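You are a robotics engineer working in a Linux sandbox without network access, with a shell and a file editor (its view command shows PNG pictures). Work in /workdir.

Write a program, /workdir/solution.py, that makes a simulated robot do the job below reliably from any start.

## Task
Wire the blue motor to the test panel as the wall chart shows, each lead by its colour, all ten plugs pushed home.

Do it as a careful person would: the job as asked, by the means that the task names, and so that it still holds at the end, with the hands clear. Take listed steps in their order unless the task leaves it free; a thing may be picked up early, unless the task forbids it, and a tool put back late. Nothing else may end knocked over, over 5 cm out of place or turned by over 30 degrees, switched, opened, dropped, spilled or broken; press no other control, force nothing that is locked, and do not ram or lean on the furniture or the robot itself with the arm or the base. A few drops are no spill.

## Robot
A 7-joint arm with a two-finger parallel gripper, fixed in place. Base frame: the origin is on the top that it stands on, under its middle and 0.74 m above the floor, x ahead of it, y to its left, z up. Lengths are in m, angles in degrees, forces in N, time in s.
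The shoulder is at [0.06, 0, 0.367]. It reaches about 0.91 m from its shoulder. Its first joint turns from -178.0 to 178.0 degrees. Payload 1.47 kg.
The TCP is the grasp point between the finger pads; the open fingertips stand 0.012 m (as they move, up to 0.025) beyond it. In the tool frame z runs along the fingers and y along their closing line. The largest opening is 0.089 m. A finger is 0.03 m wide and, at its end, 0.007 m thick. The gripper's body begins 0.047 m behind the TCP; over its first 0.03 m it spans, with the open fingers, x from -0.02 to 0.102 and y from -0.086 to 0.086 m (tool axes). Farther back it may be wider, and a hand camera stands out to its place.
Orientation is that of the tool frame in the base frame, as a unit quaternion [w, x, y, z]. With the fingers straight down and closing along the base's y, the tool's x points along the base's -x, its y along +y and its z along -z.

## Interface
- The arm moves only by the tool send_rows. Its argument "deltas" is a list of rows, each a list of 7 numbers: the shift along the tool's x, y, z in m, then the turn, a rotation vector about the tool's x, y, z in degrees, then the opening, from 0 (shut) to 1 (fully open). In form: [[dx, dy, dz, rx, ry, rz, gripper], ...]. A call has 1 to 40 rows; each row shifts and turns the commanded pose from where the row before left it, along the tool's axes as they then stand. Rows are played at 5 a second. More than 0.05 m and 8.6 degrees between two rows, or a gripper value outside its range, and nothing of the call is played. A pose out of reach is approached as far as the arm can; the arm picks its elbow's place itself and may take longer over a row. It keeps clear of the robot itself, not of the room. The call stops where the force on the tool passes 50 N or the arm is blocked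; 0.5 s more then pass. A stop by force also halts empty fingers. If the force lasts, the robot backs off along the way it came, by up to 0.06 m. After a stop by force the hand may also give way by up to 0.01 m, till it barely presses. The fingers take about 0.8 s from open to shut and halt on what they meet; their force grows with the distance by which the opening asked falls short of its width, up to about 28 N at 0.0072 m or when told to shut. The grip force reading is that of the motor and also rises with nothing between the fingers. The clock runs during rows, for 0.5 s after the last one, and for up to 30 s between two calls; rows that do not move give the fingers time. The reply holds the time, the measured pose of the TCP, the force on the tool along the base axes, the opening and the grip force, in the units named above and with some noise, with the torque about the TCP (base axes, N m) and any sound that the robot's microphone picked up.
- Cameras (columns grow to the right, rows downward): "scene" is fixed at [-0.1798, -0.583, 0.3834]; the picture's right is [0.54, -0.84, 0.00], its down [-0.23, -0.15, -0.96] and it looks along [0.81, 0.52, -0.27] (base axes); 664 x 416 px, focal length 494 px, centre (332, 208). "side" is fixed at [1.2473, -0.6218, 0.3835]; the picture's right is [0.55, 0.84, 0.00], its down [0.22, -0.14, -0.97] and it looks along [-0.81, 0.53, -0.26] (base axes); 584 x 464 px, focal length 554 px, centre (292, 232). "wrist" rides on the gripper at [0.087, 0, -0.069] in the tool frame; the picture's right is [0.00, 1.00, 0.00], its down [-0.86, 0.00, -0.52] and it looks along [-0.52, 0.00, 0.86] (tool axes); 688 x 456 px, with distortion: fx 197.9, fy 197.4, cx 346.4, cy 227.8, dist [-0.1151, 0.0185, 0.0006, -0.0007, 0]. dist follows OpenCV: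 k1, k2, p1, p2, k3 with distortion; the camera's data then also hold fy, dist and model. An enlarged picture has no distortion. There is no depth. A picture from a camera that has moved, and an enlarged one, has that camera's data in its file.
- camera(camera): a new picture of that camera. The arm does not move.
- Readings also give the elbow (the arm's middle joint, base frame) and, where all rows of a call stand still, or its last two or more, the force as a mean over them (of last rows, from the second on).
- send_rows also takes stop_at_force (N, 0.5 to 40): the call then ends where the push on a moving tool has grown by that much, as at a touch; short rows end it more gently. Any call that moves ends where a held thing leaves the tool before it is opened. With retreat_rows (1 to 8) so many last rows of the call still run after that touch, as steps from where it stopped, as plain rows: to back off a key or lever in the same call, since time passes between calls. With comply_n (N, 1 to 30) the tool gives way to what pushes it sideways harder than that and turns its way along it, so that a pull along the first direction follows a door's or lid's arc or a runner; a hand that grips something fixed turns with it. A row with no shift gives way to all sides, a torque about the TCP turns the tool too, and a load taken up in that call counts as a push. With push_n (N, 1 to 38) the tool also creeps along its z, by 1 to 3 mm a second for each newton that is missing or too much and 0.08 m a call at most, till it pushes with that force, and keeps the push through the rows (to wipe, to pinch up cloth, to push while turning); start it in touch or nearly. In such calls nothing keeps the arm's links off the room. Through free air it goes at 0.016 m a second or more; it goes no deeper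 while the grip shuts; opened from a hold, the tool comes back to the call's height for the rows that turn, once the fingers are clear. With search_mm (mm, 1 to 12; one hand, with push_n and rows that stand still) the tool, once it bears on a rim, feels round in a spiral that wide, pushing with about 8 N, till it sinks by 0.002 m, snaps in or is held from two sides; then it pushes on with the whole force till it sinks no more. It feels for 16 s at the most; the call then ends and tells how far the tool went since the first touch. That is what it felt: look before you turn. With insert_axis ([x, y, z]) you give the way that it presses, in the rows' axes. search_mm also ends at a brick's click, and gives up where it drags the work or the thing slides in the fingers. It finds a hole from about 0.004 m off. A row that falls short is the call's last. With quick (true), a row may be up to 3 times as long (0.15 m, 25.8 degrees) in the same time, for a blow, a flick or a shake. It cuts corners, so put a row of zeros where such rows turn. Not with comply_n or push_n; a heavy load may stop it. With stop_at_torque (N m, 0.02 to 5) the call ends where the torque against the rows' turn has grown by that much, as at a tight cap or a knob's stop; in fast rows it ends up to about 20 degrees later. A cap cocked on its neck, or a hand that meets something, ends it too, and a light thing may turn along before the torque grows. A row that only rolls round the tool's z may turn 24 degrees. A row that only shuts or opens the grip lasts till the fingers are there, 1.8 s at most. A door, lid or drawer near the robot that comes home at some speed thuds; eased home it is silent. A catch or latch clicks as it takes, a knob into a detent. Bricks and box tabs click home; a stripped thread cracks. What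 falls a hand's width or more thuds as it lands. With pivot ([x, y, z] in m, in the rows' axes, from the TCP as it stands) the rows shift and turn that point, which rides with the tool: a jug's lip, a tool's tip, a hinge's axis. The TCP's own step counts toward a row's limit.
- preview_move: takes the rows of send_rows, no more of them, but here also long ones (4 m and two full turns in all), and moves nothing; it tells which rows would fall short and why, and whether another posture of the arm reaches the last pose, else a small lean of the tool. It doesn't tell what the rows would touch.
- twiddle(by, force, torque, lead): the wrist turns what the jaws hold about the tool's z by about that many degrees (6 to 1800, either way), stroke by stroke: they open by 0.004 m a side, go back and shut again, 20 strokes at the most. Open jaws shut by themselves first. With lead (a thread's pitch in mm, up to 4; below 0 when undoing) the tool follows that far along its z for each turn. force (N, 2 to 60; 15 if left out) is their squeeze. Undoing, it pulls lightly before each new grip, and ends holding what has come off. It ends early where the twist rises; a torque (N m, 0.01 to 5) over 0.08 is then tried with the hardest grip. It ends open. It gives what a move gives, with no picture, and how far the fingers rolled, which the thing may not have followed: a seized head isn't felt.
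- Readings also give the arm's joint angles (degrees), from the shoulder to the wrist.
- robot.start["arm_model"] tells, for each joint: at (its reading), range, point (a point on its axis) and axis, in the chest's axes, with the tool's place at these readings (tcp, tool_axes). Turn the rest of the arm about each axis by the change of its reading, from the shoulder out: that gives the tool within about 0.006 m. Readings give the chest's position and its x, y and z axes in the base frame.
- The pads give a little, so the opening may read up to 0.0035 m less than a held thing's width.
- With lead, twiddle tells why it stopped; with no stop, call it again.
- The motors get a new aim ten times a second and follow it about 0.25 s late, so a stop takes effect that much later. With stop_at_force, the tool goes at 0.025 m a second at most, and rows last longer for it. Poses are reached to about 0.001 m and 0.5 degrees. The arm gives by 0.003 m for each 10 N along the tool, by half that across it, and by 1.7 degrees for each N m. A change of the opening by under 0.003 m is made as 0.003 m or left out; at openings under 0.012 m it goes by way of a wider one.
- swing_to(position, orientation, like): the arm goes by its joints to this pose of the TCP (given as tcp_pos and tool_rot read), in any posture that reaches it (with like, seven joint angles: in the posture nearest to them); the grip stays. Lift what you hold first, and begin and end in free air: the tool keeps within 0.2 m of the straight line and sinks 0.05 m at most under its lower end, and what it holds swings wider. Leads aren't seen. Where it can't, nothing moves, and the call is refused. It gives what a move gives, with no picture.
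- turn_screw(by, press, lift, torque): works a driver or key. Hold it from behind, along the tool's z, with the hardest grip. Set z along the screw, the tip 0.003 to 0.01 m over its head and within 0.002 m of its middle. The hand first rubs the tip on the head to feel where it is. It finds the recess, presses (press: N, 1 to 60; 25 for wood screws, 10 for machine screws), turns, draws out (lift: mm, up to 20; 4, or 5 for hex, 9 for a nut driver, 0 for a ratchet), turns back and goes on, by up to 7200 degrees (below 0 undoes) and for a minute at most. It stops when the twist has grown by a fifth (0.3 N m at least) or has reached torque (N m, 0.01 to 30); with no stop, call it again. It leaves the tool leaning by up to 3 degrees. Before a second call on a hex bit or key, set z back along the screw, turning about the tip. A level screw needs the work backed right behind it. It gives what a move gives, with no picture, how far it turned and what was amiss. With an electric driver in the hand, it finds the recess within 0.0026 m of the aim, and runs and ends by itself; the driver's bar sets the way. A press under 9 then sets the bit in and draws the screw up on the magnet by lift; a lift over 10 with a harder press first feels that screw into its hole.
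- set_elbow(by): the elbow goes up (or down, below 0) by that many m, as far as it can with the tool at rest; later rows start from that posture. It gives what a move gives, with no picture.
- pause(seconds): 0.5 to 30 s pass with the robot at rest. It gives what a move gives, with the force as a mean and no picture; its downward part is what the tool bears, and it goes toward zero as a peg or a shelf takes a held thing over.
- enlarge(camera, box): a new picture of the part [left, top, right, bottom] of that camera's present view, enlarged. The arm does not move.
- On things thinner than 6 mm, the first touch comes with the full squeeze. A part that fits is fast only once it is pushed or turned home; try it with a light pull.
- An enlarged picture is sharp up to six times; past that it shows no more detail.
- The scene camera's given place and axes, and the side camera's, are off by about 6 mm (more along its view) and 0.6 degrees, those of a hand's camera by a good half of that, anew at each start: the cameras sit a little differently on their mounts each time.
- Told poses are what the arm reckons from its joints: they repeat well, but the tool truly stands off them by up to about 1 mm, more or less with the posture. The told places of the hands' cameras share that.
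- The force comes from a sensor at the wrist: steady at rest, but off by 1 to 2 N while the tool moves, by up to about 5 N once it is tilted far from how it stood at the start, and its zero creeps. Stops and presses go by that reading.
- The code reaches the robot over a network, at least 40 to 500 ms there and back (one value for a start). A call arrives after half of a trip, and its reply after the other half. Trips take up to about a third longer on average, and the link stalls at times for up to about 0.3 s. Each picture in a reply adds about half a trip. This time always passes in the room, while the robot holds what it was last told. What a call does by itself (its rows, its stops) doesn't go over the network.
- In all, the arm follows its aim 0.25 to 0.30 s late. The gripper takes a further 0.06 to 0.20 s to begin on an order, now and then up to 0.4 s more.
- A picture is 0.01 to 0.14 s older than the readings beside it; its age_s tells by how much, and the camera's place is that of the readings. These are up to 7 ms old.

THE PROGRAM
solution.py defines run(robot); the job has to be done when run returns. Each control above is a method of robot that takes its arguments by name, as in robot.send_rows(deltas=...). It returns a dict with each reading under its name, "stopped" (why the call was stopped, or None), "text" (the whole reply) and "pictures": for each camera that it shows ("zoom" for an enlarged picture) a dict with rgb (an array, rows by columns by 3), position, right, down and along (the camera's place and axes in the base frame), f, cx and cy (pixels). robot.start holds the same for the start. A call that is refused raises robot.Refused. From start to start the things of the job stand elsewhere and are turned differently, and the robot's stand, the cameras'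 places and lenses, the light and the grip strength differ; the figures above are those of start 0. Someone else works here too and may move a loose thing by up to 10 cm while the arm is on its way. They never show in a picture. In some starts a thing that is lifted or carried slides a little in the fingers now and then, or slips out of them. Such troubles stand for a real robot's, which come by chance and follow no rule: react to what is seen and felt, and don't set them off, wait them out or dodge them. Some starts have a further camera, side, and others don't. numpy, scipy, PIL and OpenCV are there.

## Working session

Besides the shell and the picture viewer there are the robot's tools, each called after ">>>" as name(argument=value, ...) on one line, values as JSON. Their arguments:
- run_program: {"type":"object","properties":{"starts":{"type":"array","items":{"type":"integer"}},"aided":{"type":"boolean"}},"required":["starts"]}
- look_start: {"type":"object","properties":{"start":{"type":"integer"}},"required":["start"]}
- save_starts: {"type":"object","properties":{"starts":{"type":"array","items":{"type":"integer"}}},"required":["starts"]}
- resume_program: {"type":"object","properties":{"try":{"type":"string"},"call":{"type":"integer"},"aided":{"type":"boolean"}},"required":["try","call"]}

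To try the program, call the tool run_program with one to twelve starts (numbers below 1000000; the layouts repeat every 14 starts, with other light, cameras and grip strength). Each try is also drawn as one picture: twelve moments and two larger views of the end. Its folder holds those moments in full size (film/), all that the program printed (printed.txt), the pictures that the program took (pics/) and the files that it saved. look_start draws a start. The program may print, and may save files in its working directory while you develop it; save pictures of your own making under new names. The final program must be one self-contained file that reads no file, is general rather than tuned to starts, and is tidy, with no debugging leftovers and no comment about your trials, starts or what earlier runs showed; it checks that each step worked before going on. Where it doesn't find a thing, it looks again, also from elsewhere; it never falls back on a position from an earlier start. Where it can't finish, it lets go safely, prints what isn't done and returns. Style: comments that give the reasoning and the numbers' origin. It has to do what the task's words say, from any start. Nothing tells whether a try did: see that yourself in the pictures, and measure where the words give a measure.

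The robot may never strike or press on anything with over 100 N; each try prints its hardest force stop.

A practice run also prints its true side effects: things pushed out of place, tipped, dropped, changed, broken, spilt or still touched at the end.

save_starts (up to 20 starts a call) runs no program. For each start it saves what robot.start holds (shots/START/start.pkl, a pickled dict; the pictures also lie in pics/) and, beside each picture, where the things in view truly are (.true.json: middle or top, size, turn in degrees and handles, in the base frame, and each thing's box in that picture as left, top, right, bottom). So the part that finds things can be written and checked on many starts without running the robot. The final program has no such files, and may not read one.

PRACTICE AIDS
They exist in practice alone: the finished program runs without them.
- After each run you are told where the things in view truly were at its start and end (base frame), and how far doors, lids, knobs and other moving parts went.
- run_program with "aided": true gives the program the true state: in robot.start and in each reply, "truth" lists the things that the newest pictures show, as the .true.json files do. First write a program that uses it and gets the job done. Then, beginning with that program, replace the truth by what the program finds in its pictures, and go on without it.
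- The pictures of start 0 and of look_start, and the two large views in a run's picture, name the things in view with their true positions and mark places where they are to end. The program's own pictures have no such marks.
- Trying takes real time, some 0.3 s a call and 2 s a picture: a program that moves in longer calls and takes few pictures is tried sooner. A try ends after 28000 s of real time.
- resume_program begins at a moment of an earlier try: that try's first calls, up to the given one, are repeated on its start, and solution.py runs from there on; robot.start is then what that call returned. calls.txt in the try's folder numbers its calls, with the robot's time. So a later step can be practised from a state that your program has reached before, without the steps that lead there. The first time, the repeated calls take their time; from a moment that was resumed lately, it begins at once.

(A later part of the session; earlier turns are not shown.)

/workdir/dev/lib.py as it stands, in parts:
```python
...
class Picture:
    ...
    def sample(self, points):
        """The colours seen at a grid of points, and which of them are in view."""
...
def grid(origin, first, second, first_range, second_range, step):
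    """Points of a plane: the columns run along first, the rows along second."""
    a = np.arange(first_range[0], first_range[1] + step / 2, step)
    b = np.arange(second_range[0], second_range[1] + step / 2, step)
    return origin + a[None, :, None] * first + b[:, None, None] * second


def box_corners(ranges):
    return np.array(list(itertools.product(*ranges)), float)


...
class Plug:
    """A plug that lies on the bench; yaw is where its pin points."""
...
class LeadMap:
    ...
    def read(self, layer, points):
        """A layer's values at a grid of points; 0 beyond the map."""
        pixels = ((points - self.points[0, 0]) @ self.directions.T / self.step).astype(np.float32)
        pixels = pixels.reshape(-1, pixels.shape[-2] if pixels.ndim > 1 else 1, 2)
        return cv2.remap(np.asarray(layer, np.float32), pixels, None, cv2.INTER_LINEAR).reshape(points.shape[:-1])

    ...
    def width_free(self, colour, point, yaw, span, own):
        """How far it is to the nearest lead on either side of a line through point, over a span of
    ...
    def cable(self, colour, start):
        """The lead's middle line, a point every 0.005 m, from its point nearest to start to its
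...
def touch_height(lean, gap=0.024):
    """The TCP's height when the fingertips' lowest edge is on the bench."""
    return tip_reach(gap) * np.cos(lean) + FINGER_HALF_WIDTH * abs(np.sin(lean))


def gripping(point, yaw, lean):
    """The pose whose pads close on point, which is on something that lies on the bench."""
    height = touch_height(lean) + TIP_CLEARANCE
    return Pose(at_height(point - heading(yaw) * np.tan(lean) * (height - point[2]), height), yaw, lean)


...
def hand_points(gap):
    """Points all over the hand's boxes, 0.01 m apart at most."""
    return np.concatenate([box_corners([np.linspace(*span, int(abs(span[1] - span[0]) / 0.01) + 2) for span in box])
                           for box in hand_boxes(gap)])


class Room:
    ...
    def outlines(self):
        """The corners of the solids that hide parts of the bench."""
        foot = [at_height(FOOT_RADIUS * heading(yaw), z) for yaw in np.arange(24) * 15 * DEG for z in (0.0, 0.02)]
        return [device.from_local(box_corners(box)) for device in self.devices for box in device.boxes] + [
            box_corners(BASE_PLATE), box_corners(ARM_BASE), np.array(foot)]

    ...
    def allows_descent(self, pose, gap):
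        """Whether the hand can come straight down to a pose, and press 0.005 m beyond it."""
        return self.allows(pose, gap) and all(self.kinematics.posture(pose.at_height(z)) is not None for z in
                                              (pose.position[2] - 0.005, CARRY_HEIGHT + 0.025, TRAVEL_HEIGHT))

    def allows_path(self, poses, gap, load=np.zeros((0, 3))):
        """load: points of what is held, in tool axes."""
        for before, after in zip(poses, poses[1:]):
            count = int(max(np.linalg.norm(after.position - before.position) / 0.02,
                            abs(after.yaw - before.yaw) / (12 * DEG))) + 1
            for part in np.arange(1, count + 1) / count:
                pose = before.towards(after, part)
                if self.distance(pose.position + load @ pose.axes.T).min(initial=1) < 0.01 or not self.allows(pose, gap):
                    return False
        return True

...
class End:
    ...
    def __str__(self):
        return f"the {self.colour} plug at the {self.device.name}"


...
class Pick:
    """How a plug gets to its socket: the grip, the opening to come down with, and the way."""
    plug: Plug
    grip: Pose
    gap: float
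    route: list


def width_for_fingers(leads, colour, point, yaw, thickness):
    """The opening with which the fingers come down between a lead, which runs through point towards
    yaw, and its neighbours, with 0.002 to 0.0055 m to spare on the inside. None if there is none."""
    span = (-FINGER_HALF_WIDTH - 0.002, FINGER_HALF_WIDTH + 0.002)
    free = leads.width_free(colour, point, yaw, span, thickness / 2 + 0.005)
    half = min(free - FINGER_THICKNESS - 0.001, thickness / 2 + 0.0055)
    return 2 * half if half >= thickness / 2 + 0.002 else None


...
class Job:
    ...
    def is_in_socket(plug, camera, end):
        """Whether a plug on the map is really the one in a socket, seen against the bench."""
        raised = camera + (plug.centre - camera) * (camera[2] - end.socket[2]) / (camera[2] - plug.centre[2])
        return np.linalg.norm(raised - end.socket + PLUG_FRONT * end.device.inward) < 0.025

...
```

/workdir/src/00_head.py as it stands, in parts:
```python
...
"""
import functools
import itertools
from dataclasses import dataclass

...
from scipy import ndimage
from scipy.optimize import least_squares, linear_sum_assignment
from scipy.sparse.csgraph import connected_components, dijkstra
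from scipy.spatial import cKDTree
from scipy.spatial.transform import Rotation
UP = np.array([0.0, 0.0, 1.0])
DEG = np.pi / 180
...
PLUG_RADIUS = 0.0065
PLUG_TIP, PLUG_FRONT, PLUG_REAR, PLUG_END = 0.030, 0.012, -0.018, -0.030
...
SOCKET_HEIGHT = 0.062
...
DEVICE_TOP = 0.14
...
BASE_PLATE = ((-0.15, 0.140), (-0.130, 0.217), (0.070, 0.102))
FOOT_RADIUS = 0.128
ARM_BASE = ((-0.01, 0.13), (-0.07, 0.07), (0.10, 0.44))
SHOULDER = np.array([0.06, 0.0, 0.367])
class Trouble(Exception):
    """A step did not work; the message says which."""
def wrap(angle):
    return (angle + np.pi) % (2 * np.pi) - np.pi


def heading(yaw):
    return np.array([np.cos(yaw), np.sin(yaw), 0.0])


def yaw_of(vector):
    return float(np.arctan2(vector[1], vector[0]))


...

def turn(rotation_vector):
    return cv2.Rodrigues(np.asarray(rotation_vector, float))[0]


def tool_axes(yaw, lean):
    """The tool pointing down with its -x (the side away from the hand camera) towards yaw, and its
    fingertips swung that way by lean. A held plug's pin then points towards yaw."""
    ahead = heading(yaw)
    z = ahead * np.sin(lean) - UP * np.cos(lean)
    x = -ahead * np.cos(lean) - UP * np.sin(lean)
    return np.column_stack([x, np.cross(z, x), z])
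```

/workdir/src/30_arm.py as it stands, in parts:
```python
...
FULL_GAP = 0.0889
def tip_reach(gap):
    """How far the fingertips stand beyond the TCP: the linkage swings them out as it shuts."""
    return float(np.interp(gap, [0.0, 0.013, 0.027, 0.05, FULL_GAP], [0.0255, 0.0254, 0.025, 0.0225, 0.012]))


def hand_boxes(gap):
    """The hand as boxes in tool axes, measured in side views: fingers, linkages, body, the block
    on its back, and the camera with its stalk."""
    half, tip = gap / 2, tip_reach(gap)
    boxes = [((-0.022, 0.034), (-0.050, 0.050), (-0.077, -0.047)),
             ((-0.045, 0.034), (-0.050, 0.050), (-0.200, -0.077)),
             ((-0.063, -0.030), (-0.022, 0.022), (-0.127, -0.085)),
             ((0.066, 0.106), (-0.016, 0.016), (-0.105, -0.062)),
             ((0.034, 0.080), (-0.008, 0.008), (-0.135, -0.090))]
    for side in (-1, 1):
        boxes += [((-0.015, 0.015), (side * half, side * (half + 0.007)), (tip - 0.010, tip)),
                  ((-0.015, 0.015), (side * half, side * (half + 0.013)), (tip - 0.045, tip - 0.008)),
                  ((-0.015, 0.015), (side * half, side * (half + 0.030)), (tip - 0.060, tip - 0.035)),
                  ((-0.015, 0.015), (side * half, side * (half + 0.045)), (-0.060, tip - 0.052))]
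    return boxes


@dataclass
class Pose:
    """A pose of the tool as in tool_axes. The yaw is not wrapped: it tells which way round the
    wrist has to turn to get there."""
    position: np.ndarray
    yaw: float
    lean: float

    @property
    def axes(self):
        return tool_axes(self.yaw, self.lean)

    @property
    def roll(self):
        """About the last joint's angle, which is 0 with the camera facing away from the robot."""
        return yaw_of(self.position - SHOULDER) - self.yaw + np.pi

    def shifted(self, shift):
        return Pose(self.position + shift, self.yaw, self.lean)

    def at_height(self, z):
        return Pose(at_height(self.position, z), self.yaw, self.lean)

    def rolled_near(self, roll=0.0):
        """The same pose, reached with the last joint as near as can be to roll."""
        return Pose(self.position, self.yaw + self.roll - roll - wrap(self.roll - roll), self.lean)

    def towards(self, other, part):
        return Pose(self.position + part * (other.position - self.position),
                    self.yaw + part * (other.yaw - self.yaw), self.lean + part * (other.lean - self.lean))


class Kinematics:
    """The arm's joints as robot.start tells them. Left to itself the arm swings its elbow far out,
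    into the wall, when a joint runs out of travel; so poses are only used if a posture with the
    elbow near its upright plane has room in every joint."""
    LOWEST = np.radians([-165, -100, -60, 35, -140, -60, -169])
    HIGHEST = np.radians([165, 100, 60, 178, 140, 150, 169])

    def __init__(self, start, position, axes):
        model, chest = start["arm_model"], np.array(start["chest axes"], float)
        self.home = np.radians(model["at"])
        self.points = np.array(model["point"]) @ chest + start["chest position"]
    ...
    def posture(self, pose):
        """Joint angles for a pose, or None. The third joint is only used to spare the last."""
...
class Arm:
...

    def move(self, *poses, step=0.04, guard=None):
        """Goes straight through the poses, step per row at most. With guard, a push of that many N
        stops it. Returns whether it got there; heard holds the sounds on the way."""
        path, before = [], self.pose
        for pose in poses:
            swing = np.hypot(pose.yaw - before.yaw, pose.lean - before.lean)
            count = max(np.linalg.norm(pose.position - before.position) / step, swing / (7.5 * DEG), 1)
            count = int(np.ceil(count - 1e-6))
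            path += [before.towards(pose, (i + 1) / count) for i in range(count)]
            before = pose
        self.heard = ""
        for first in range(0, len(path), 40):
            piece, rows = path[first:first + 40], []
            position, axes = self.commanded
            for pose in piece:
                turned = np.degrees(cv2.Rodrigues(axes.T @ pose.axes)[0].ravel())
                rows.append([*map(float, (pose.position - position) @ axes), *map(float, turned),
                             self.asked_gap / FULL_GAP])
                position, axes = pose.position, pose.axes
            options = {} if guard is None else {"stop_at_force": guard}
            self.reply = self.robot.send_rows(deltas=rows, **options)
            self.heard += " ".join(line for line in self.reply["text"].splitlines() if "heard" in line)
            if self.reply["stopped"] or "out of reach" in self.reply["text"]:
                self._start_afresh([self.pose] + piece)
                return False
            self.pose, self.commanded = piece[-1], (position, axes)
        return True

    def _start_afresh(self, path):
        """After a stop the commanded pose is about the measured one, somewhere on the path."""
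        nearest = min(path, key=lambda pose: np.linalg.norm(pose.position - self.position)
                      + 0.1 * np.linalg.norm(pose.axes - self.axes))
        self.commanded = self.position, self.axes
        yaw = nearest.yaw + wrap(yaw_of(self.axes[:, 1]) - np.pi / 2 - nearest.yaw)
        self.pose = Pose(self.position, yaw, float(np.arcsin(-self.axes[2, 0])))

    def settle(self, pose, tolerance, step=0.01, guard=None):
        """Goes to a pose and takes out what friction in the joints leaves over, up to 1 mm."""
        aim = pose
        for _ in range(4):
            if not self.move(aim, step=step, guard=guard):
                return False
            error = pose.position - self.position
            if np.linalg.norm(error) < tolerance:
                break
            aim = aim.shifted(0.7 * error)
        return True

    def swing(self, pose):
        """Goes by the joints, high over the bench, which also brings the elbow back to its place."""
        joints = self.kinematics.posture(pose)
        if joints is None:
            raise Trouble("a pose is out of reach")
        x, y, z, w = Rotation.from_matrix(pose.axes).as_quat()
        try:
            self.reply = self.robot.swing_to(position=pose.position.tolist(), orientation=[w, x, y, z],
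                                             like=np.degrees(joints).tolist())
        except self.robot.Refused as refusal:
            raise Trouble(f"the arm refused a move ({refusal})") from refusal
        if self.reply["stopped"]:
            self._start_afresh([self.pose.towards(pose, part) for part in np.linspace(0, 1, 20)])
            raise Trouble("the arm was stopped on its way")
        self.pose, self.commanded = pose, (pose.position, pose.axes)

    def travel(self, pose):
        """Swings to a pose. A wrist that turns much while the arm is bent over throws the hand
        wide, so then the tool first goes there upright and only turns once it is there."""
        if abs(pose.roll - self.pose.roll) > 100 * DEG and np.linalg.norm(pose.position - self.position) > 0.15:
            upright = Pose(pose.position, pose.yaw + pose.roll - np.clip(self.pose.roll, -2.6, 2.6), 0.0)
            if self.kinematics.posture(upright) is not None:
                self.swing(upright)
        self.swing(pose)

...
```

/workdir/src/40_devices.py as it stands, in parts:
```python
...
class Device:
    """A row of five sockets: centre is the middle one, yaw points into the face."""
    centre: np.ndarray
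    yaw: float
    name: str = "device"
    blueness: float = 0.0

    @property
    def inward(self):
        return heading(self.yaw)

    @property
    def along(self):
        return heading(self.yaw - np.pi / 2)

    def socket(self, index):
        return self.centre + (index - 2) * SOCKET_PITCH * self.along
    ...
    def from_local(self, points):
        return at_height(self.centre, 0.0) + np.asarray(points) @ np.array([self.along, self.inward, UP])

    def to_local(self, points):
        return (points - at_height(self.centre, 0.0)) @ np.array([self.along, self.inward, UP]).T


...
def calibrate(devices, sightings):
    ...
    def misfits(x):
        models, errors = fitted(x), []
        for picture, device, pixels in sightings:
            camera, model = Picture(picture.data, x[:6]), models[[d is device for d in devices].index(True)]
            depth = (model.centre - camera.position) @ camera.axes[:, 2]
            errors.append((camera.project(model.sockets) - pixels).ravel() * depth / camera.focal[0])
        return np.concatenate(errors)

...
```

View /workdir/v/a.png

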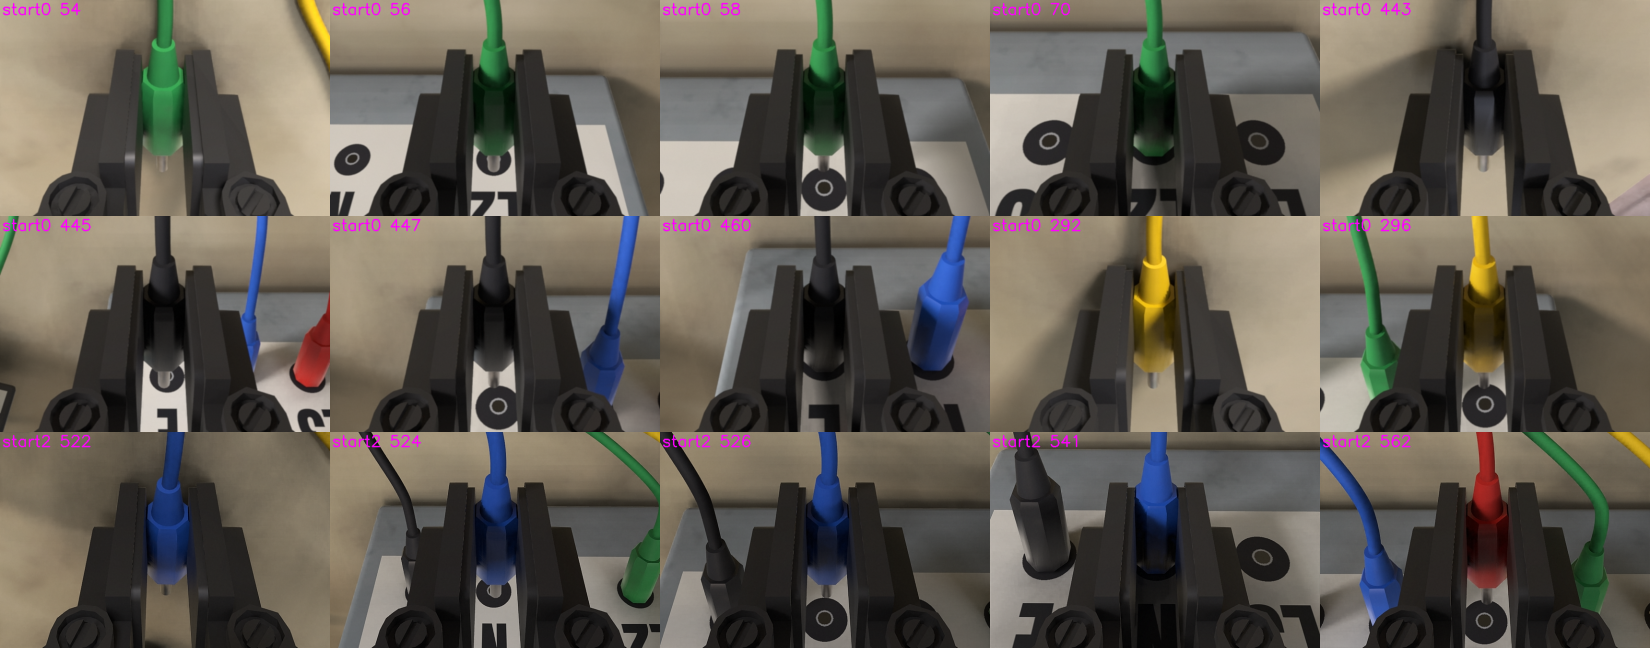

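```bash
cd /workdir && cp -r src dev/src_v1 && python3 - <<'E'
import re
def sub(f,a,b):
    s=open(f).read(); assert s.count(a)==1,(f,a,s.count(a)); open(f,'w').write(s.replace(a,b))
sub('src/00_head.py','''def tool_axes(yaw, lean):
    """The tool pointing down with its -x (the side away from the hand camera) towards yaw, and its
    fingertips swung that way by lean. A held plug's pin then points towards yaw."""''','''def tool_axes(yaw, lean, bank=0.0):
    """The tool pointing down with its -x (the side away from the hand camera) towards yaw, and its
    fingertips swung that way by lean. A held plug's pin then points towards yaw, and bank tips the
    hand to the right about that pin."""''')
sub('src/00_head.py','return np.column_stack([x, np.cross(z, x), z])','return turn(ahead * bank) @ np.column_stack([x, np.cross(z, x), z])')
sub('src/00_head.py','import functools\nimport itertools\nfrom dataclasses import dataclass','import functools\nimport itertools\nfrom dataclasses import dataclass, field, replace')
sub('src/00_head.py','import least_squares, linear_sum_assignment','import least_squares, linear_sum_assignment, minimize')
sub('src/00_head.py','import cKDTree','import ConvexHull, cKDTree')
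sub('src/00_head.py','''def turn(rotation_vector):''','''def unit(vectors):
    return vectors / np.maximum(np.linalg.norm(vectors, axis=-1, keepdims=True), 1e-9)


def turn(rotation_vector):''')
f='src/30_arm.py'
sub(f,'(side * half, side * (half + 0.045)), (-0.060, tip - 0.052))]','(side * half, side * (half + 0.054)), (-0.085, tip - 0.052))]')
sub(f,'''    lean: float

    @property
    def axes(self):
        return tool_axes(self.yaw, self.lean)
''','''    lean: float
    bank: float = 0.0

    @property
    def axes(self):
        return tool_axes(self.yaw, self.lean, self.bank)
''')
s=open(f).read()
a=s.index('    def shifted(self, shift):'); b=s.index('class Kinematics')
s=s[:a]+'''    def shifted(self, shift):
        return replace(self, position=self.position + shift)

    def at_height(self, z):
        return replace(self, position=at_height(self.position, z))

    def rolled_near(self, roll=0.0):
        """The same pose, reached with the last joint as near as can be to roll."""
        return replace(self, yaw=self.yaw + self.roll - roll - wrap(self.roll - roll))

    def towards(self, other, part):
        return Pose(*(mine + part * (its - mine) for mine, its in zip(vars(self).values(), vars(other).values())))

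    def steps_to(self, other, length, angle):
        """The poses on the straight way to another, at most length and angle apart."""
        swing = np.linalg.norm([other.yaw - self.yaw, other.lean - self.lean, other.bank - self.bank])
        count = int(np.ceil(max(np.linalg.norm(other.position - self.position) / length, swing / angle, 1) - 1e-6))
        return [self.towards(other, (i + 1) / count) for i in range(count)]


def path_through(poses, length, angle):
    return [pose for before, after in zip(poses, poses[1:]) for pose in before.steps_to(after, length, angle)]


'''+s[b:]
a=s.index('    def move(self, *poses'); b=s.index('    def settle(')
s=s[:a]+'''    def move(self, *poses, step=0.04, guard=None):
        """Goes straight through the poses, step per row at most. With guard, a push of that many N
        stops it. Returns whether it got there."""
        path = path_through([self.pose, *poses], step, 7.5 * DEG)
        for first in range(0, len(path), 40):
            piece, rows = path[first:first + 40], []
            position, axes = self.commanded
            for pose in piece:
                turned = np.degrees(cv2.Rodrigues(axes.T @ pose.axes)[0].ravel())
                rows.append([*map(float, (pose.position - position) @ axes), *map(float, turned),
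                             self.asked_gap / FULL_GAP])
                position, axes = pose.position, pose.axes
            options = {} if guard is None else {"stop_at_force": guard}
            self.reply = self.robot.send_rows(deltas=rows, **options)
            if self.reply["stopped"] or "out of reach" in self.reply["text"]:
                self._start_afresh([self.pose, *piece])
                return False
            self.pose, self.commanded = piece[-1], (position, axes)
        return True

    def _start_afresh(self, path):
        """After a stop the commanded pose is the measured one, or beside it on the path."""
        nearest = min(path_through(path, 0.0005, 0.3 * DEG), key=lambda pose: np.linalg.norm(pose.position - self.position)
                      + 0.1 * np.linalg.norm(pose.axes - self.axes))
        if "on the row's line" in str(self.reply["stopped"]):
            self.pose, self.commanded = nearest, (nearest.position, nearest.axes)
        else:
            self.pose, self.commanded = replace(nearest, position=self.position), (self.position, self.axes)

    def heard(self, sound):
        """Whether the microphone picked up a sound during the last call."""
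        return any("heard" in line and sound in line for line in self.reply["text"].splitlines())

'''+s[b:]
a=s.index('        except self.robot.Refused as refusal:'); b=s.index('    def travel(')
s=s[:a]+'''        except self.robot.Refused:
            # Its planner finds no way; at this height the straight one is free.
            if not self.move(pose):
                raise Trouble("the arm was stopped on its way") from None
            return
        if self.reply["stopped"]:
            self._start_afresh([self.pose, pose])
            raise Trouble("the arm was stopped on its way")
        self.pose, self.commanded = pose, (pose.position, pose.axes)

'''+s[b:]
open(f,'w').write(s)

f='src/40_devices.py'
sub(f,'''    blueness: float = 0.0

''','''    blueness: float = 0.0
    lettering: np.ndarray = None

''')
sub(f,'@dataclass\nclass Device','@dataclass(eq=False)\nclass Device')
sub(f,'models[[d is device for d in devices].index(True)]','models[devices.index(device)]')
s=open(f).read().rstrip('\n')+'''


def lettering(picture, device, beside=0.0, over=0.0):
    """The strip of letters over a device's sockets in grey, widened by the margins, and which of it
    is in view. Plugs do not hide it from above, so the device is known again by it."""
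    points = grid(device.centre, device.along, UP, (-0.085 - beside, 0.085 + beside), (0.012 - over, 0.038 + over), 0.001)
    colours, seen = picture.sample(points)
    return cv2.GaussianBlur(colours.mean(axis=2), (0, 0), 1.0), seen


def lettering_likeness(picture, device):
    """1 if the letters are where they should be, about 0.5 if they are 0.003 m off; None if too
    few of them are in view."""
    grey, seen = lettering(picture, device)
    if seen.mean() < 0.3:
        return None
    return float(unit(grey[seen] - grey[seen].mean()) @ unit(device.lettering[seen] - device.lettering[seen].mean()))


def find_again(picture, device):
    """A device that may have been shifted by 0.1 m and turned by 40 degrees, or None."""
    def moved(along, inward, turned):
        return replace(device, centre=device.centre + along * device.along + inward * device.inward, yaw=device.yaw + turned)

    guesses = []
    for inward, turned in itertools.product(np.arange(-0.13, 0.131, 0.008), np.arange(-40, 41, 4) * DEG):
        guess = moved(0.0, inward, turned)
        scores = cv2.matchTemplate(lettering(picture, guess, 0.11, 0.005)[0], device.lettering, cv2.TM_CCOEFF_NORMED)
        aside = np.unravel_index(np.argmax(scores), scores.shape)[1] * 0.001 - 0.11
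        guesses.append((scores.max(), aside * np.cos(turned), inward + aside * np.sin(turned), turned))
    start = np.array(max(guesses)[1:])
    fit = minimize(lambda x: -(lettering_likeness(picture, moved(*x)) or 0.0), start, method="Nelder-Mead",
                   options={"initial_simplex": start + np.r_[np.zeros((1, 3)), np.diag([0.002, 0.004, 2 * DEG])]})
    return moved(*fit.x) if -fit.fun > 0.8 else None


'''
open(f,'w').write(s)
E
cat > src/70_plans.py <<'E'
# ------------------------------------------------------------------------- where the hand may go

# The pads' middle takes a plug this far behind its middle: they then lie on 0.021 m of its body,
# and stay 0.009 m off the face when it is home.
PAD_BACK = 0.012
FINGER_HALF_WIDTH, FINGER_THICKNESS = 0.015, 0.007
TIP_CLEARANCE = 0.0012       # the fingertips shut this far over the bench
RELEASE_GAP = 0.021          # frees a plug, and leaves the fingers 0.004 m short of its neighbours
CARRY_HEIGHT = 0.095         # of a plug's axis: clear of the plugs that are in their sockets
LOOK_RISE = 0.08             # from this far over a grip the fingers do not hide the place
TRAVEL_HEIGHT = 0.24         # of the TCP: a swing may sink 0.05 m and still clears the devices
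CABLE_SPAN = 0.385           # how far a cable reaches over the bench from a plug in its socket


def touch_height(lean, gap=0.024):
    """The TCP's height when the fingertips' lowest edge is on the bench."""
    return tip_reach(gap) * np.cos(lean) + FINGER_HALF_WIDTH * abs(np.sin(lean))


def gripping(point, yaw, lean):
    """The pose whose pads close on point, which is on something that lies on the bench."""
    height = touch_height(lean) + TIP_CLEARANCE
    return Pose(at_height(point - heading(yaw) * np.tan(lean) * (height - point[2]), height), yaw, lean)


def pin_in_hand(lean):
    """Where the pin's tip of a plug that was picked as planned is, in tool axes."""
    pose = gripping(np.array([-PAD_BACK, 0, PLUG_RADIUS]), 0.0, lean)
    return (np.array([PLUG_TIP, 0, PLUG_RADIUS]) - pose.position) @ pose.axes


@functools.lru_cache(maxsize=None)
def hand_points(gap):
    """Points all over the hand's boxes, 0.01 m apart at most."""
    return np.concatenate([box_corners([np.linspace(*span, int(abs(span[1] - span[0]) / 0.01) + 2) for span in box])
                           for box in hand_boxes(gap)])


@dataclass(eq=False)
class End:
    """One end of a lead and the socket that it belongs in. While it is loose, plug is where it is
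    seen to lie, and line is the lead's middle line from there on."""
    colour: str
    device: Device
    index: int
    home: bool = False
    plug: Plug = None
    line: np.ndarray = None

    @property
    def socket(self):
        return self.device.socket(self.index)

    @property
    def outlet(self):
        """Where the cable leaves the plug once that is home."""
        return self.socket + (PLUG_END - PLUG_FRONT) * self.device.inward

    @property
    def roll(self):
        return self.facing(np.zeros(3), 0.0, 0.0, 0.0).roll

    def facing(self, held, depth, lean, bank):
        """The pose that has held, a point in tool axes, so deep in the socket."""
        axes = tool_axes(self.device.yaw, lean, bank)
        return Pose(self.socket + depth * self.device.inward - axes @ held, self.device.yaw, lean, bank).rolled_near()

    def __str__(self):
        return f"the {self.colour} plug at the {self.device.name}"


class Room:
    """The solids round the work. The hand comes from above, so what is under an overhang counts too."""

    def __init__(self, kinematics, devices):
        self.kinematics, self.devices = kinematics, devices

    @property
    def outlines(self):
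        """The corners of the solids that hide parts of the bench."""
        foot = [at_height(FOOT_RADIUS * heading(yaw), z) for yaw in np.arange(24) * 15 * DEG for z in (0.0, 0.02)]
        return [device.from_local(box_corners(box)) for device in self.devices for box in device.boxes] + [
            box_corners(BASE_PLATE), box_corners(ARM_BASE), np.array(foot)]

    def distance(self, points, plugged=()):
        """From each point to the nearest solid; the plugs of the ends in plugged are solids too."""
        solids = [(points, BASE_PLATE), (points, ARM_BASE)]
        solids += [(device.to_local(points), box) for device in self.devices for box in device.boxes]
        solids += [(end.device.to_local(points - end.socket + end.device.centre),
                    ((-PLUG_RADIUS, PLUG_RADIUS), (-0.06, 0.0), (0.0, SOCKET_HEIGHT + PLUG_RADIUS))) for end in plugged]
        distances = []
        for local, box in solids:
            low, high = np.array(box).T
            outside = np.maximum(at_height(low, -1.0) - local, local - high)
            distances.append(np.linalg.norm(np.maximum(outside, 0), axis=-1))
        return np.min(distances, axis=0)

    def clearance(self, pose, gap, plugged=()):
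        return float(self.distance(pose.position + hand_points(round(gap, 3)) @ pose.axes.T, plugged).min())

    def allows(self, pose, gap, margin=0.006):
        return self.clearance(pose, gap) >= margin and self.kinematics.posture(pose) is not None

    def allows_descent(self, pose, gap):
        """Whether the hand can come straight down to a pose, and press 0.005 m beyond it."""
        return self.allows(pose, gap) and all(self.kinematics.posture(pose.at_height(z)) is not None for z in
                                              (pose.position[2] - 0.005, CARRY_HEIGHT + 0.025, TRAVEL_HEIGHT))

    def allows_path(self, poses, gap, load=np.zeros((0, 3))):
        """load: points of what is held, in tool axes."""
        return all(self.distance(pose.position + load @ pose.axes.T).min(initial=1) >= 0.01 and self.allows(pose, gap)
                   for pose in path_through(poses, 0.02, 12 * DEG))

    def bank(self, end, held, depths, lean, plugged):
        """The least bank with which the hand has room to move held through depths in a socket, or
        None. It takes one where a corner of the robot's plate stands before that socket."""
        for bank in np.array([0, 15, -15, 25, -25, 35, -35, 45, -45]) * DEG:
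            poses = [end.facing(held, depth, lean, bank) for depth in np.linspace(*depths, 4)]
            if all(self.clearance(pose, RELEASE_GAP, plugged) > 0.003 and self.kinematics.posture(pose) is not None
                   for pose in poses):
                return bank
        return None

    def route(self, grip, end, plugged):
        """The poses that take a plug from its grip to 0.012 m before its socket, or None. It goes
        low and straight if it can, else round or over what is in the way."""
        pin, device = pin_in_hand(grip.lean), end.device
        bank = self.bank(end, pin, (-0.012, PLUG_TIP - PLUG_FRONT), grip.lean, plugged)
        if bank is None:
            return None
        ready = end.facing(pin, -0.012, grip.lean, bank)
        # A banked hand comes down beside the obstacle, and then in from that side.
        beside = ready.shifted(np.sign(bank) * 0.02 * device.along)
        over = beside.shifted((CARRY_HEIGHT - SOCKET_HEIGHT) * UP)
        before = over.shifted(-0.03 * device.inward + np.sign(bank) * 0.03 * device.along)
        lifted = grip.shifted((CARRY_HEIGHT - PLUG_RADIUS) * UP)
        away = unit(0.7 * at_height(before.position - lifted.position, 0) - 0.07 * device.inward)
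        high = (DEVICE_TOP + 0.025 - CARRY_HEIGHT) * UP
        for between in ([], [lifted.towards(before, 0.5).shifted(-0.06 * device.inward)], [lifted.shifted(0.07 * away)],
                        [lifted.shifted(high), before.shifted(high)]):
            poses = [lifted, *between, before]
            if self.allows_path(poses, 2 * PLUG_RADIUS, pin[None]):
                return [*poses, over, beside, ready]
        return None


# ------------------------------------------------------------------------------ what to do next

@dataclass(eq=False)
class Lead:
    """tried lists the places where it was gripped, so that what failed is not simply repeated."""
    colour: str
    ends: list
    tried: list = field(default_factory=list)
    drags: int = 0

    @property
    def loose(self):
        return [end for end in self.ends if not end.home]

    def other(self, end):
        return self.ends[end is self.ends[0]]

    def tries_near(self, point, reach):
        return sum(np.linalg.norm((point - place)[:2]) < reach for place in self.tried)

    @property
    def loop(self):
        """The U in which it will lie once both plugs are home: a curve as long as its cable that
        leaves both of them straight."""
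        t = np.linspace(0, 1, 25)[:, None]
        a, b = self.ends
        curves = [(1 - t) ** 2 * ((1 + 2 * t) * a.outlet - 3 * t * handle * a.device.inward)
                  + t ** 2 * ((3 - 2 * t) * b.outlet - 3 * (1 - t) * handle * b.device.inward)
                  for handle in np.arange(0.03, 0.3, 0.005)]
        return min(curves, key=lambda curve: abs(np.linalg.norm(np.diff(curve, axis=0), axis=1).sum() - CABLE_SPAN))


@dataclass
class Pick:
    """How a plug gets to its socket: the grip, the opening to come down with, and the way."""
    end: End
    plug: Plug
    grip: Pose
    gap: float
    route: list


@dataclass
class Drag:
    """How a lead gets to a better place: it is pinched where it is so thick, and taken to goal.
    high tells that the way crosses a cable that is plugged in."""
    lead: Lead
    pinch: Pose
    thickness: float
    gap: float
    goal: Pose
    high: bool


def width_for_fingers(view, colour, point, yaw, thickness, own=None):
    """The opening with which the fingers come down between a lead, which runs through point towards
    yaw, and its neighbours, with 0.002 to 0.0055 m to spare on the inside. None if there is none."""
    span = (-FINGER_HALF_WIDTH - 0.002, FINGER_HALF_WIDTH + 0.002)
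    free = view.width_free(colour, point, yaw, span, own or thickness / 2 + 0.005)
    half = min(free - FINGER_THICKNESS - 0.001, thickness / 2 + 0.0055)
    return 2 * half if half >= thickness / 2 + 0.002 else None


def plan_pick(room, view, end, plug, plugged, long_way=False, forecast=False):
    """A Pick, or None if the plug can't be taken as it lies. The wrist takes the short way round to
    the socket unless long_way is set, since the long one puts a twist into the lead. A plug that
    points a little beyond the wrist's travel is gripped askew, and the pads turn it as they shut."""
    point = plug.point(-PAD_BACK)
    if view.read(view.inside, point) < 0.008:
        return None
    for skew in (0.0, 12 * DEG * np.sign(end.roll)):
        thickness = 2 * PLUG_RADIUS + 2 * FINGER_HALF_WIDTH * abs(np.sin(skew))
        gap = width_for_fingers(view, plug.colour, point, plug.yaw + skew, thickness, 1.0 if forecast else None)
        for lean in (6 * DEG, 12 * DEG, 1 * DEG) if gap else ():
            grip = gripping(point, plug.yaw + skew, lean).rolled_near(0.0 if long_way else end.roll)
            route = room.route(grip, end, plugged) if room.allows_descent(grip, gap) else None
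            if route is not None:
                return Pick(end, plug, grip, gap, route)
    return None


def trailing(line, shifts):
    """How a cable follows when the start of its line is moved by each of the shifts. It is stiff
    over about 0.05 m, so it is taken as a chain of such links, each drawn after the one before but
    not pushed by it. Returns the joints, the last of which is the middle of a plug at the line's end."""
    joints = line[np.linspace(0, len(line) - 3, max(round(len(line) / 10), 1) + 1).astype(int)]
    links = np.linalg.norm(np.diff(joints, axis=0), axis=1)
    chain = np.repeat(joints[None], len(shifts), axis=0)
    for _ in range(12):
        chain[:, 0] += shifts / 12
        for i, longest in enumerate(links):
            link = chain[:, i + 1] - chain[:, i]
            chain[:, i + 1] = chain[:, i] + unit(link) * np.minimum(np.linalg.norm(link, axis=1, keepdims=True), longest)
    return chain


def drawn_in(end, centres, pins):
    """The middles and pins' directions of loose plugs after the lead's other end has been plugged in."""
    pull = (end.outlet - centres - PLUG_END * pins) * [1, 1, 0]
    excess = np.maximum(np.linalg.norm(pull, axis=-1, keepdims=True) - CABLE_SPAN, 0)
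    return centres + unit(pull) * excess, unit(pins - unit(pull) * excess / 0.04)


class Planner:
    """Chooses the next step from a map of the bench. Finished leads lie in loops before the sockets
    and bury what is there. So the leads go in a fixed order, the nearest to the devices first, and
    before any is begun, those that come later are pulled until their plugs lie beside the loops."""

    def __init__(self, room, view, leads):
        self.room, self.view, self.leads = room, view, leads
        self.plugged = [end for lead in leads for end in lead.ends if end.home]
        for lead in leads:
            self.find_ends(lead)

    def find_ends(self, lead):
        """Notes what the map shows of a lead's loose ends."""
        view, loose = self.view, lead.loose
        fast = [end for end in lead.ends if end.home]
        plugs = [plug for plug in view.plugs(lead.colour) if not any(self.is_in_socket(plug, end) for end in fast)]
        plugs = plugs[:len(loose)]
        lines = [view.cable(lead.colour, plug.point(PLUG_FRONT)) for plug in plugs]
        # An end whose plug is not seen is where the cable is seen to run out.
        if len(lines) < len(loose):
            line = lines[0] if lines else view.cable(lead.colour, (fast or loose)[0].socket)
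            lines += [None, None] if line is None else [line[::-1], line]
        found = list(zip(plugs + [None, None], lines))[:len(loose)]
        # The ends go to the devices as they lie, so that the lead is not crossed over itself.
        tips = [plug.centre if plug else line[0] if line is not None else None for plug, line in found]
        if len(loose) == 2 and all(tip is not None for tip in tips):
            if (tips[0] - tips[1]) @ (loose[0].socket - loose[1].socket) < 0:
                found.reverse()
        for end, (end.plug, end.line) in zip(loose, found):
            pass

    def is_in_socket(self, plug, end):
        """Whether a plug on the map is really the one in a socket, seen against the bench."""
        camera = self.view.camera
        raised = camera + (plug.centre - camera) * (camera[2] - end.socket[2]) / (camera[2] - plug.centre[2])
        return np.linalg.norm(raised - end.socket + PLUG_FRONT * end.device.inward) < 0.025

    def urgency(self, lead):
        """The key that leads are sorted by. First of all comes one whose socket the hand could no
        longer get at with the other plugs in."""
        others = [end for other in self.leads if other is not lead for end in other.ends]
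        pin, depths = pin_in_hand(6 * DEG), (-0.012, PLUG_TIP - PLUG_FRONT)
        roomy = all(self.room.bank(end, pin, depths, 6 * DEG, others) is not None for end in lead.ends)
        lines = [end.line for end in lead.ends if end.line is not None]
        inward = unit(sum(device.inward for device in self.room.devices))
        return roomy, -float(np.mean(np.concatenate(lines) @ inward)) if lines else np.inf

    @functools.cache
    def distance_from(self, leads):
        """A map of the distance to the nearest of the leads."""
        taken = np.zeros_like(self.view.seen)
        taken[0, 0] = True
        for lead in leads:
            taken |= self.view.masks[lead.colour]
        return ndimage.distance_transform_edt(~taken) * self.view.step

    @functools.cache
    def loops_before(self, lead):
        """The edges of the ground that the leads before this one will cover, as rows (a, b, c) with
        a x + b y + c > 0 outside."""
        earlier = self.leads[:self.leads.index(lead)] + [other for other in self.leads if not other.loose]
        if not earlier:
            return np.array([[0.0, 0.0, 1.0]])
        points = [[*other.loop, *(end.socket for end in other.ends)] for other in earlier]
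        return ConvexHull(np.concatenate(points)[:, :2]).equations

    def beside_loops(self, lead, centres, pins):
        """How far outside those loops the pads' place on plugs is; below 0 inside."""
        edges = self.loops_before(lead)
        return np.min([((centres + ahead * pins)[..., :2] @ edges[:, :2].T + edges[:, 2]).max(axis=-1)
                       for ahead in (-PAD_BACK - FINGER_HALF_WIDTH, PLUG_FRONT)], axis=0)

    def hindrance(self, lead, end, centres, pins):
        """How far plugs that lie so fall short of an easy pick; each shortfall is counted in m."""
        view, pads = self.view, centres - PAD_BACK * pins
        others = self.distance_from(tuple(other for other in self.leads if other is not lead))
        near_leads = np.min([view.read(others, pads + ahead * pins) for ahead in (-0.015, 0, 0.015, 0.035)], axis=0)
        outward = (centres - SHOULDER)[:, :2]
        radius = np.linalg.norm(outward, axis=1)
        roll = np.arctan2(outward[:, 1], outward[:, 0]) - np.arctan2(pins[:, 1], pins[:, 0]) + np.pi
        roll = np.abs(end.roll + wrap(roll - end.roll))
        # The arm picks from 0.20 to 0.68 m off its shoulder, and out to 0.75 m with the pin outwards.
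        return (3 * np.maximum(0.028 - near_leads, 0) + 3 * np.maximum(0.035 - view.read(view.inside, centres), 0)
                + 2 * np.maximum(0.085 - self.room.distance(pads), 0)
                + 2 * np.maximum(0.035 - self.room.distance(pads - 0.09 * pins), 0)
                + 2 * np.maximum(radius - np.interp(roll, [0, np.pi], [0.65, 0.725]), 0) + 2 * np.maximum(0.22 - radius, 0)
                + 0.15 * np.clip(roll - 172 * DEG, 0, 0.6)
                + np.maximum(0.035 - self.beside_loops(lead, centres, pins), 0))

    def pick(self, lead, end, **options):
        """A Pick for a loose end, unless it has been tried twice as it lies."""
        if end.plug is None or lead.tries_near(end.plug.centre, 0.008) >= 2:
            return None
        return plan_pick(self.room, self.view, end, end.plug, self.plugged, **options)

    def outlook(self, lead, first):
        """For plugging in one end first: whether the other can then be picked, and its hindrance."""
        second = lead.other(first)
        if second.home or second.plug is None:
            return second.home, 0.0
        centres, pins = drawn_in(first, second.plug.centre[None], heading(second.plug.yaw)[None])
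        plug = Plug(lead.colour, centres[0], yaw_of(pins[0]))
        easy = (self.beside_loops(lead, centres, pins)[0] > 0.015
                and plan_pick(self.room, self.view, second, plug, self.plugged, forecast=True) is not None)
        return easy, float(self.hindrance(lead, second, centres, pins)[0] + 0.1 * np.linalg.norm(plug.centre - second.plug.centre))

    def drag_options(self, lead, end, tight):
        """(cost, Drag) for each place near an end where the fingers fit, and each way to move it.
        With tight they need not fit, and push the neighbours aside."""
        view, line, plug, other = self.view, end.line, end.plug, lead.other(end)
        shifts = np.array([length * heading(yaw) for length in (0.025, 0.05, 0.08, 0.11, 0.15)
                           for yaw in np.arange(24) * 15 * DEG])
        lengths = np.linalg.norm(shifts, axis=1)
        fast = self.distance_from(tuple(each for each in self.leads if each is not lead and len(each.loose) < 2))
        # Places for the pads, by their distance behind the plug's middle. A bent cable takes 0.007 m.
        # Over its first 0.1 m, a cable that comes from a socket is in the air.
        places = [(0.005 * i - PLUG_FRONT, line[i], yaw_of(line[i - 3] - line[i + 3]), 0.007)
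                  for i in range(12, min(len(line) - 6, 64 if other.home else 50), 2)]
        if plug is not None:
            places += [(back, plug.point(-back), plug.yaw, 2 * PLUG_RADIUS) for back in (-0.008, 0.002, 0.012, 0.022)]
        for back, point, yaw, thickness in places:
            gap = thickness + 0.004 if tight else width_for_fingers(view, lead.colour, point, yaw, thickness)
            index = int(np.clip(round((back + PLUG_FRONT) / 0.005), 0, len(line) - 6))
            if gap is None or self.room.distance(point) < 0.06:
                continue
            rest = trailing(line[index:], shifts)
            behind = unit(rest[:, 0] - rest[:, min(2, rest.shape[1] - 1)])
            pushed = np.maximum(shifts @ unit(line[min(index + 20, len(line) - 1)] - line[index]), 0)
            usable = view.read(view.inside, point + shifts) > 0.025
            if back < 0.06:
                # So near the plug it goes with the hand, which turns it the way the cable trails.
                turns = np.clip(wrap(np.arctan2(behind[:, 1], behind[:, 0]) - yaw), -0.6, 0.6) * (pushed < 0.03)
                pins = np.column_stack([np.cos(yaw + turns), np.sin(yaw + turns), 0 * turns])
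                centres = point + shifts + back * pins
            else:
                chain = trailing(line[index::-1], shifts)
                turns, centres, pins = 0 * lengths, chain[:, -1], unit(chain[:, -1] - chain[:, -2])
                usable &= shifts @ heading(yaw) < 0.3 * lengths
            if other.home:
                costs = self.hindrance(lead, end, centres, pins)
                span = max(CABLE_SPAN - PLUG_END - back - 0.01, np.linalg.norm(point - other.outlet) - 0.005)
                usable &= np.linalg.norm(point + shifts - other.outlet, axis=1) < span
            else:
                far = rest[:, -1], unit(rest[:, -1] - rest[:, -2])
                if other.plug is not None:
                    far = far[0] - line[-3] + other.plug.centre, unit(far[1] - unit(line[-3] - line[max(len(line) - 13, 0)])
                                                                      + heading(other.plug.yaw))
                costs = np.minimum(
                    self.hindrance(lead, end, centres, pins) + self.hindrance(lead, other, *drawn_in(end, *far)),
                    self.hindrance(lead, other, *far) + self.hindrance(lead, end, *drawn_in(other, centres, pins)))
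            crossing = np.min([view.read(fast, point + part * shifts) for part in np.linspace(0.2, 1, 9)], axis=0) < 0.02
            usable &= view.read(fast, point + shifts) > 0.02
            # The forecast is the more in doubt the longer the move and the farther from the plug.
            costs += (0.06 * lengths + 0.25 * pushed + 0.05 * abs(back) + 0.12 * crossing
                      + 0.05 * lead.tries_near(point, 0.02))
            for flip in (0.0, np.pi):
                pinch = gripping(point, yaw + flip, 0.0).rolled_near()
                for i in np.flatnonzero(usable):
                    goal = Pose(pinch.position + shifts[i], pinch.yaw + turns[i], 0.0)
                    yield costs[i] + 1e-3 * abs(pinch.roll), Drag(lead, pinch, thickness, gap, goal, crossing[i])

    def drag(self, lead, tight=False):
        """The Drag that leaves a lead's loose ends best placed, or None."""
        options = [option for end in lead.loose if end.line is not None for option in self.drag_options(lead, end, tight)]
        descents = {}
        for _, drag in sorted(options, key=lambda option: option[0]):
            if id(drag.pinch) not in descents:
                descents[id(drag.pinch)] = self.room.allows_descent(drag.pinch, drag.gap)
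            if (descents[id(drag.pinch)] and self.room.allows_descent(drag.goal, drag.gap)
                    and self.room.allows_path([drag.pinch, drag.goal], drag.gap)):
                return drag
        return None

    def step_for(self, lead):
        """A Pick that leaves the lead's other end easy; else a Drag; when drags have not helped, any Pick."""
        picks = [(self.outlook(lead, end), pick) for end in lead.loose if (pick := self.pick(lead, end))]
        picks.sort(key=lambda entry: (not entry[0][0], entry[0][1]))
        if picks and (picks[0][0][0] or lead.drags >= 4):
            return picks[0][1]
        if lead.drags >= 6:
            for end in lead.loose:
                if pick := self.pick(lead, end, long_way=True):
                    return pick
        return self.drag(lead) or (picks[0][1] if picks else self.drag(lead, tight=True))

    def next_step(self):
        """A Pick or a Drag, or None if no loose end can be got at."""
        waiting = sorted((lead for lead in self.leads if lead.loose), key=lambda lead: len(lead.loose))
        if all(len(lead.loose) == 2 for lead in waiting):
            for lead in waiting[1:]:
                threatened = any(self.beside_loops(lead, end.plug.centre, heading(end.plug.yaw)) < 0.015
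                                 for end in lead.ends if end.plug is not None)
                if threatened and lead.drags < 2 and (drag := self.drag(lead)):
                    return drag
        return next(filter(None, map(self.step_for, waiting)), None)


E
```

```text
(no output)
```

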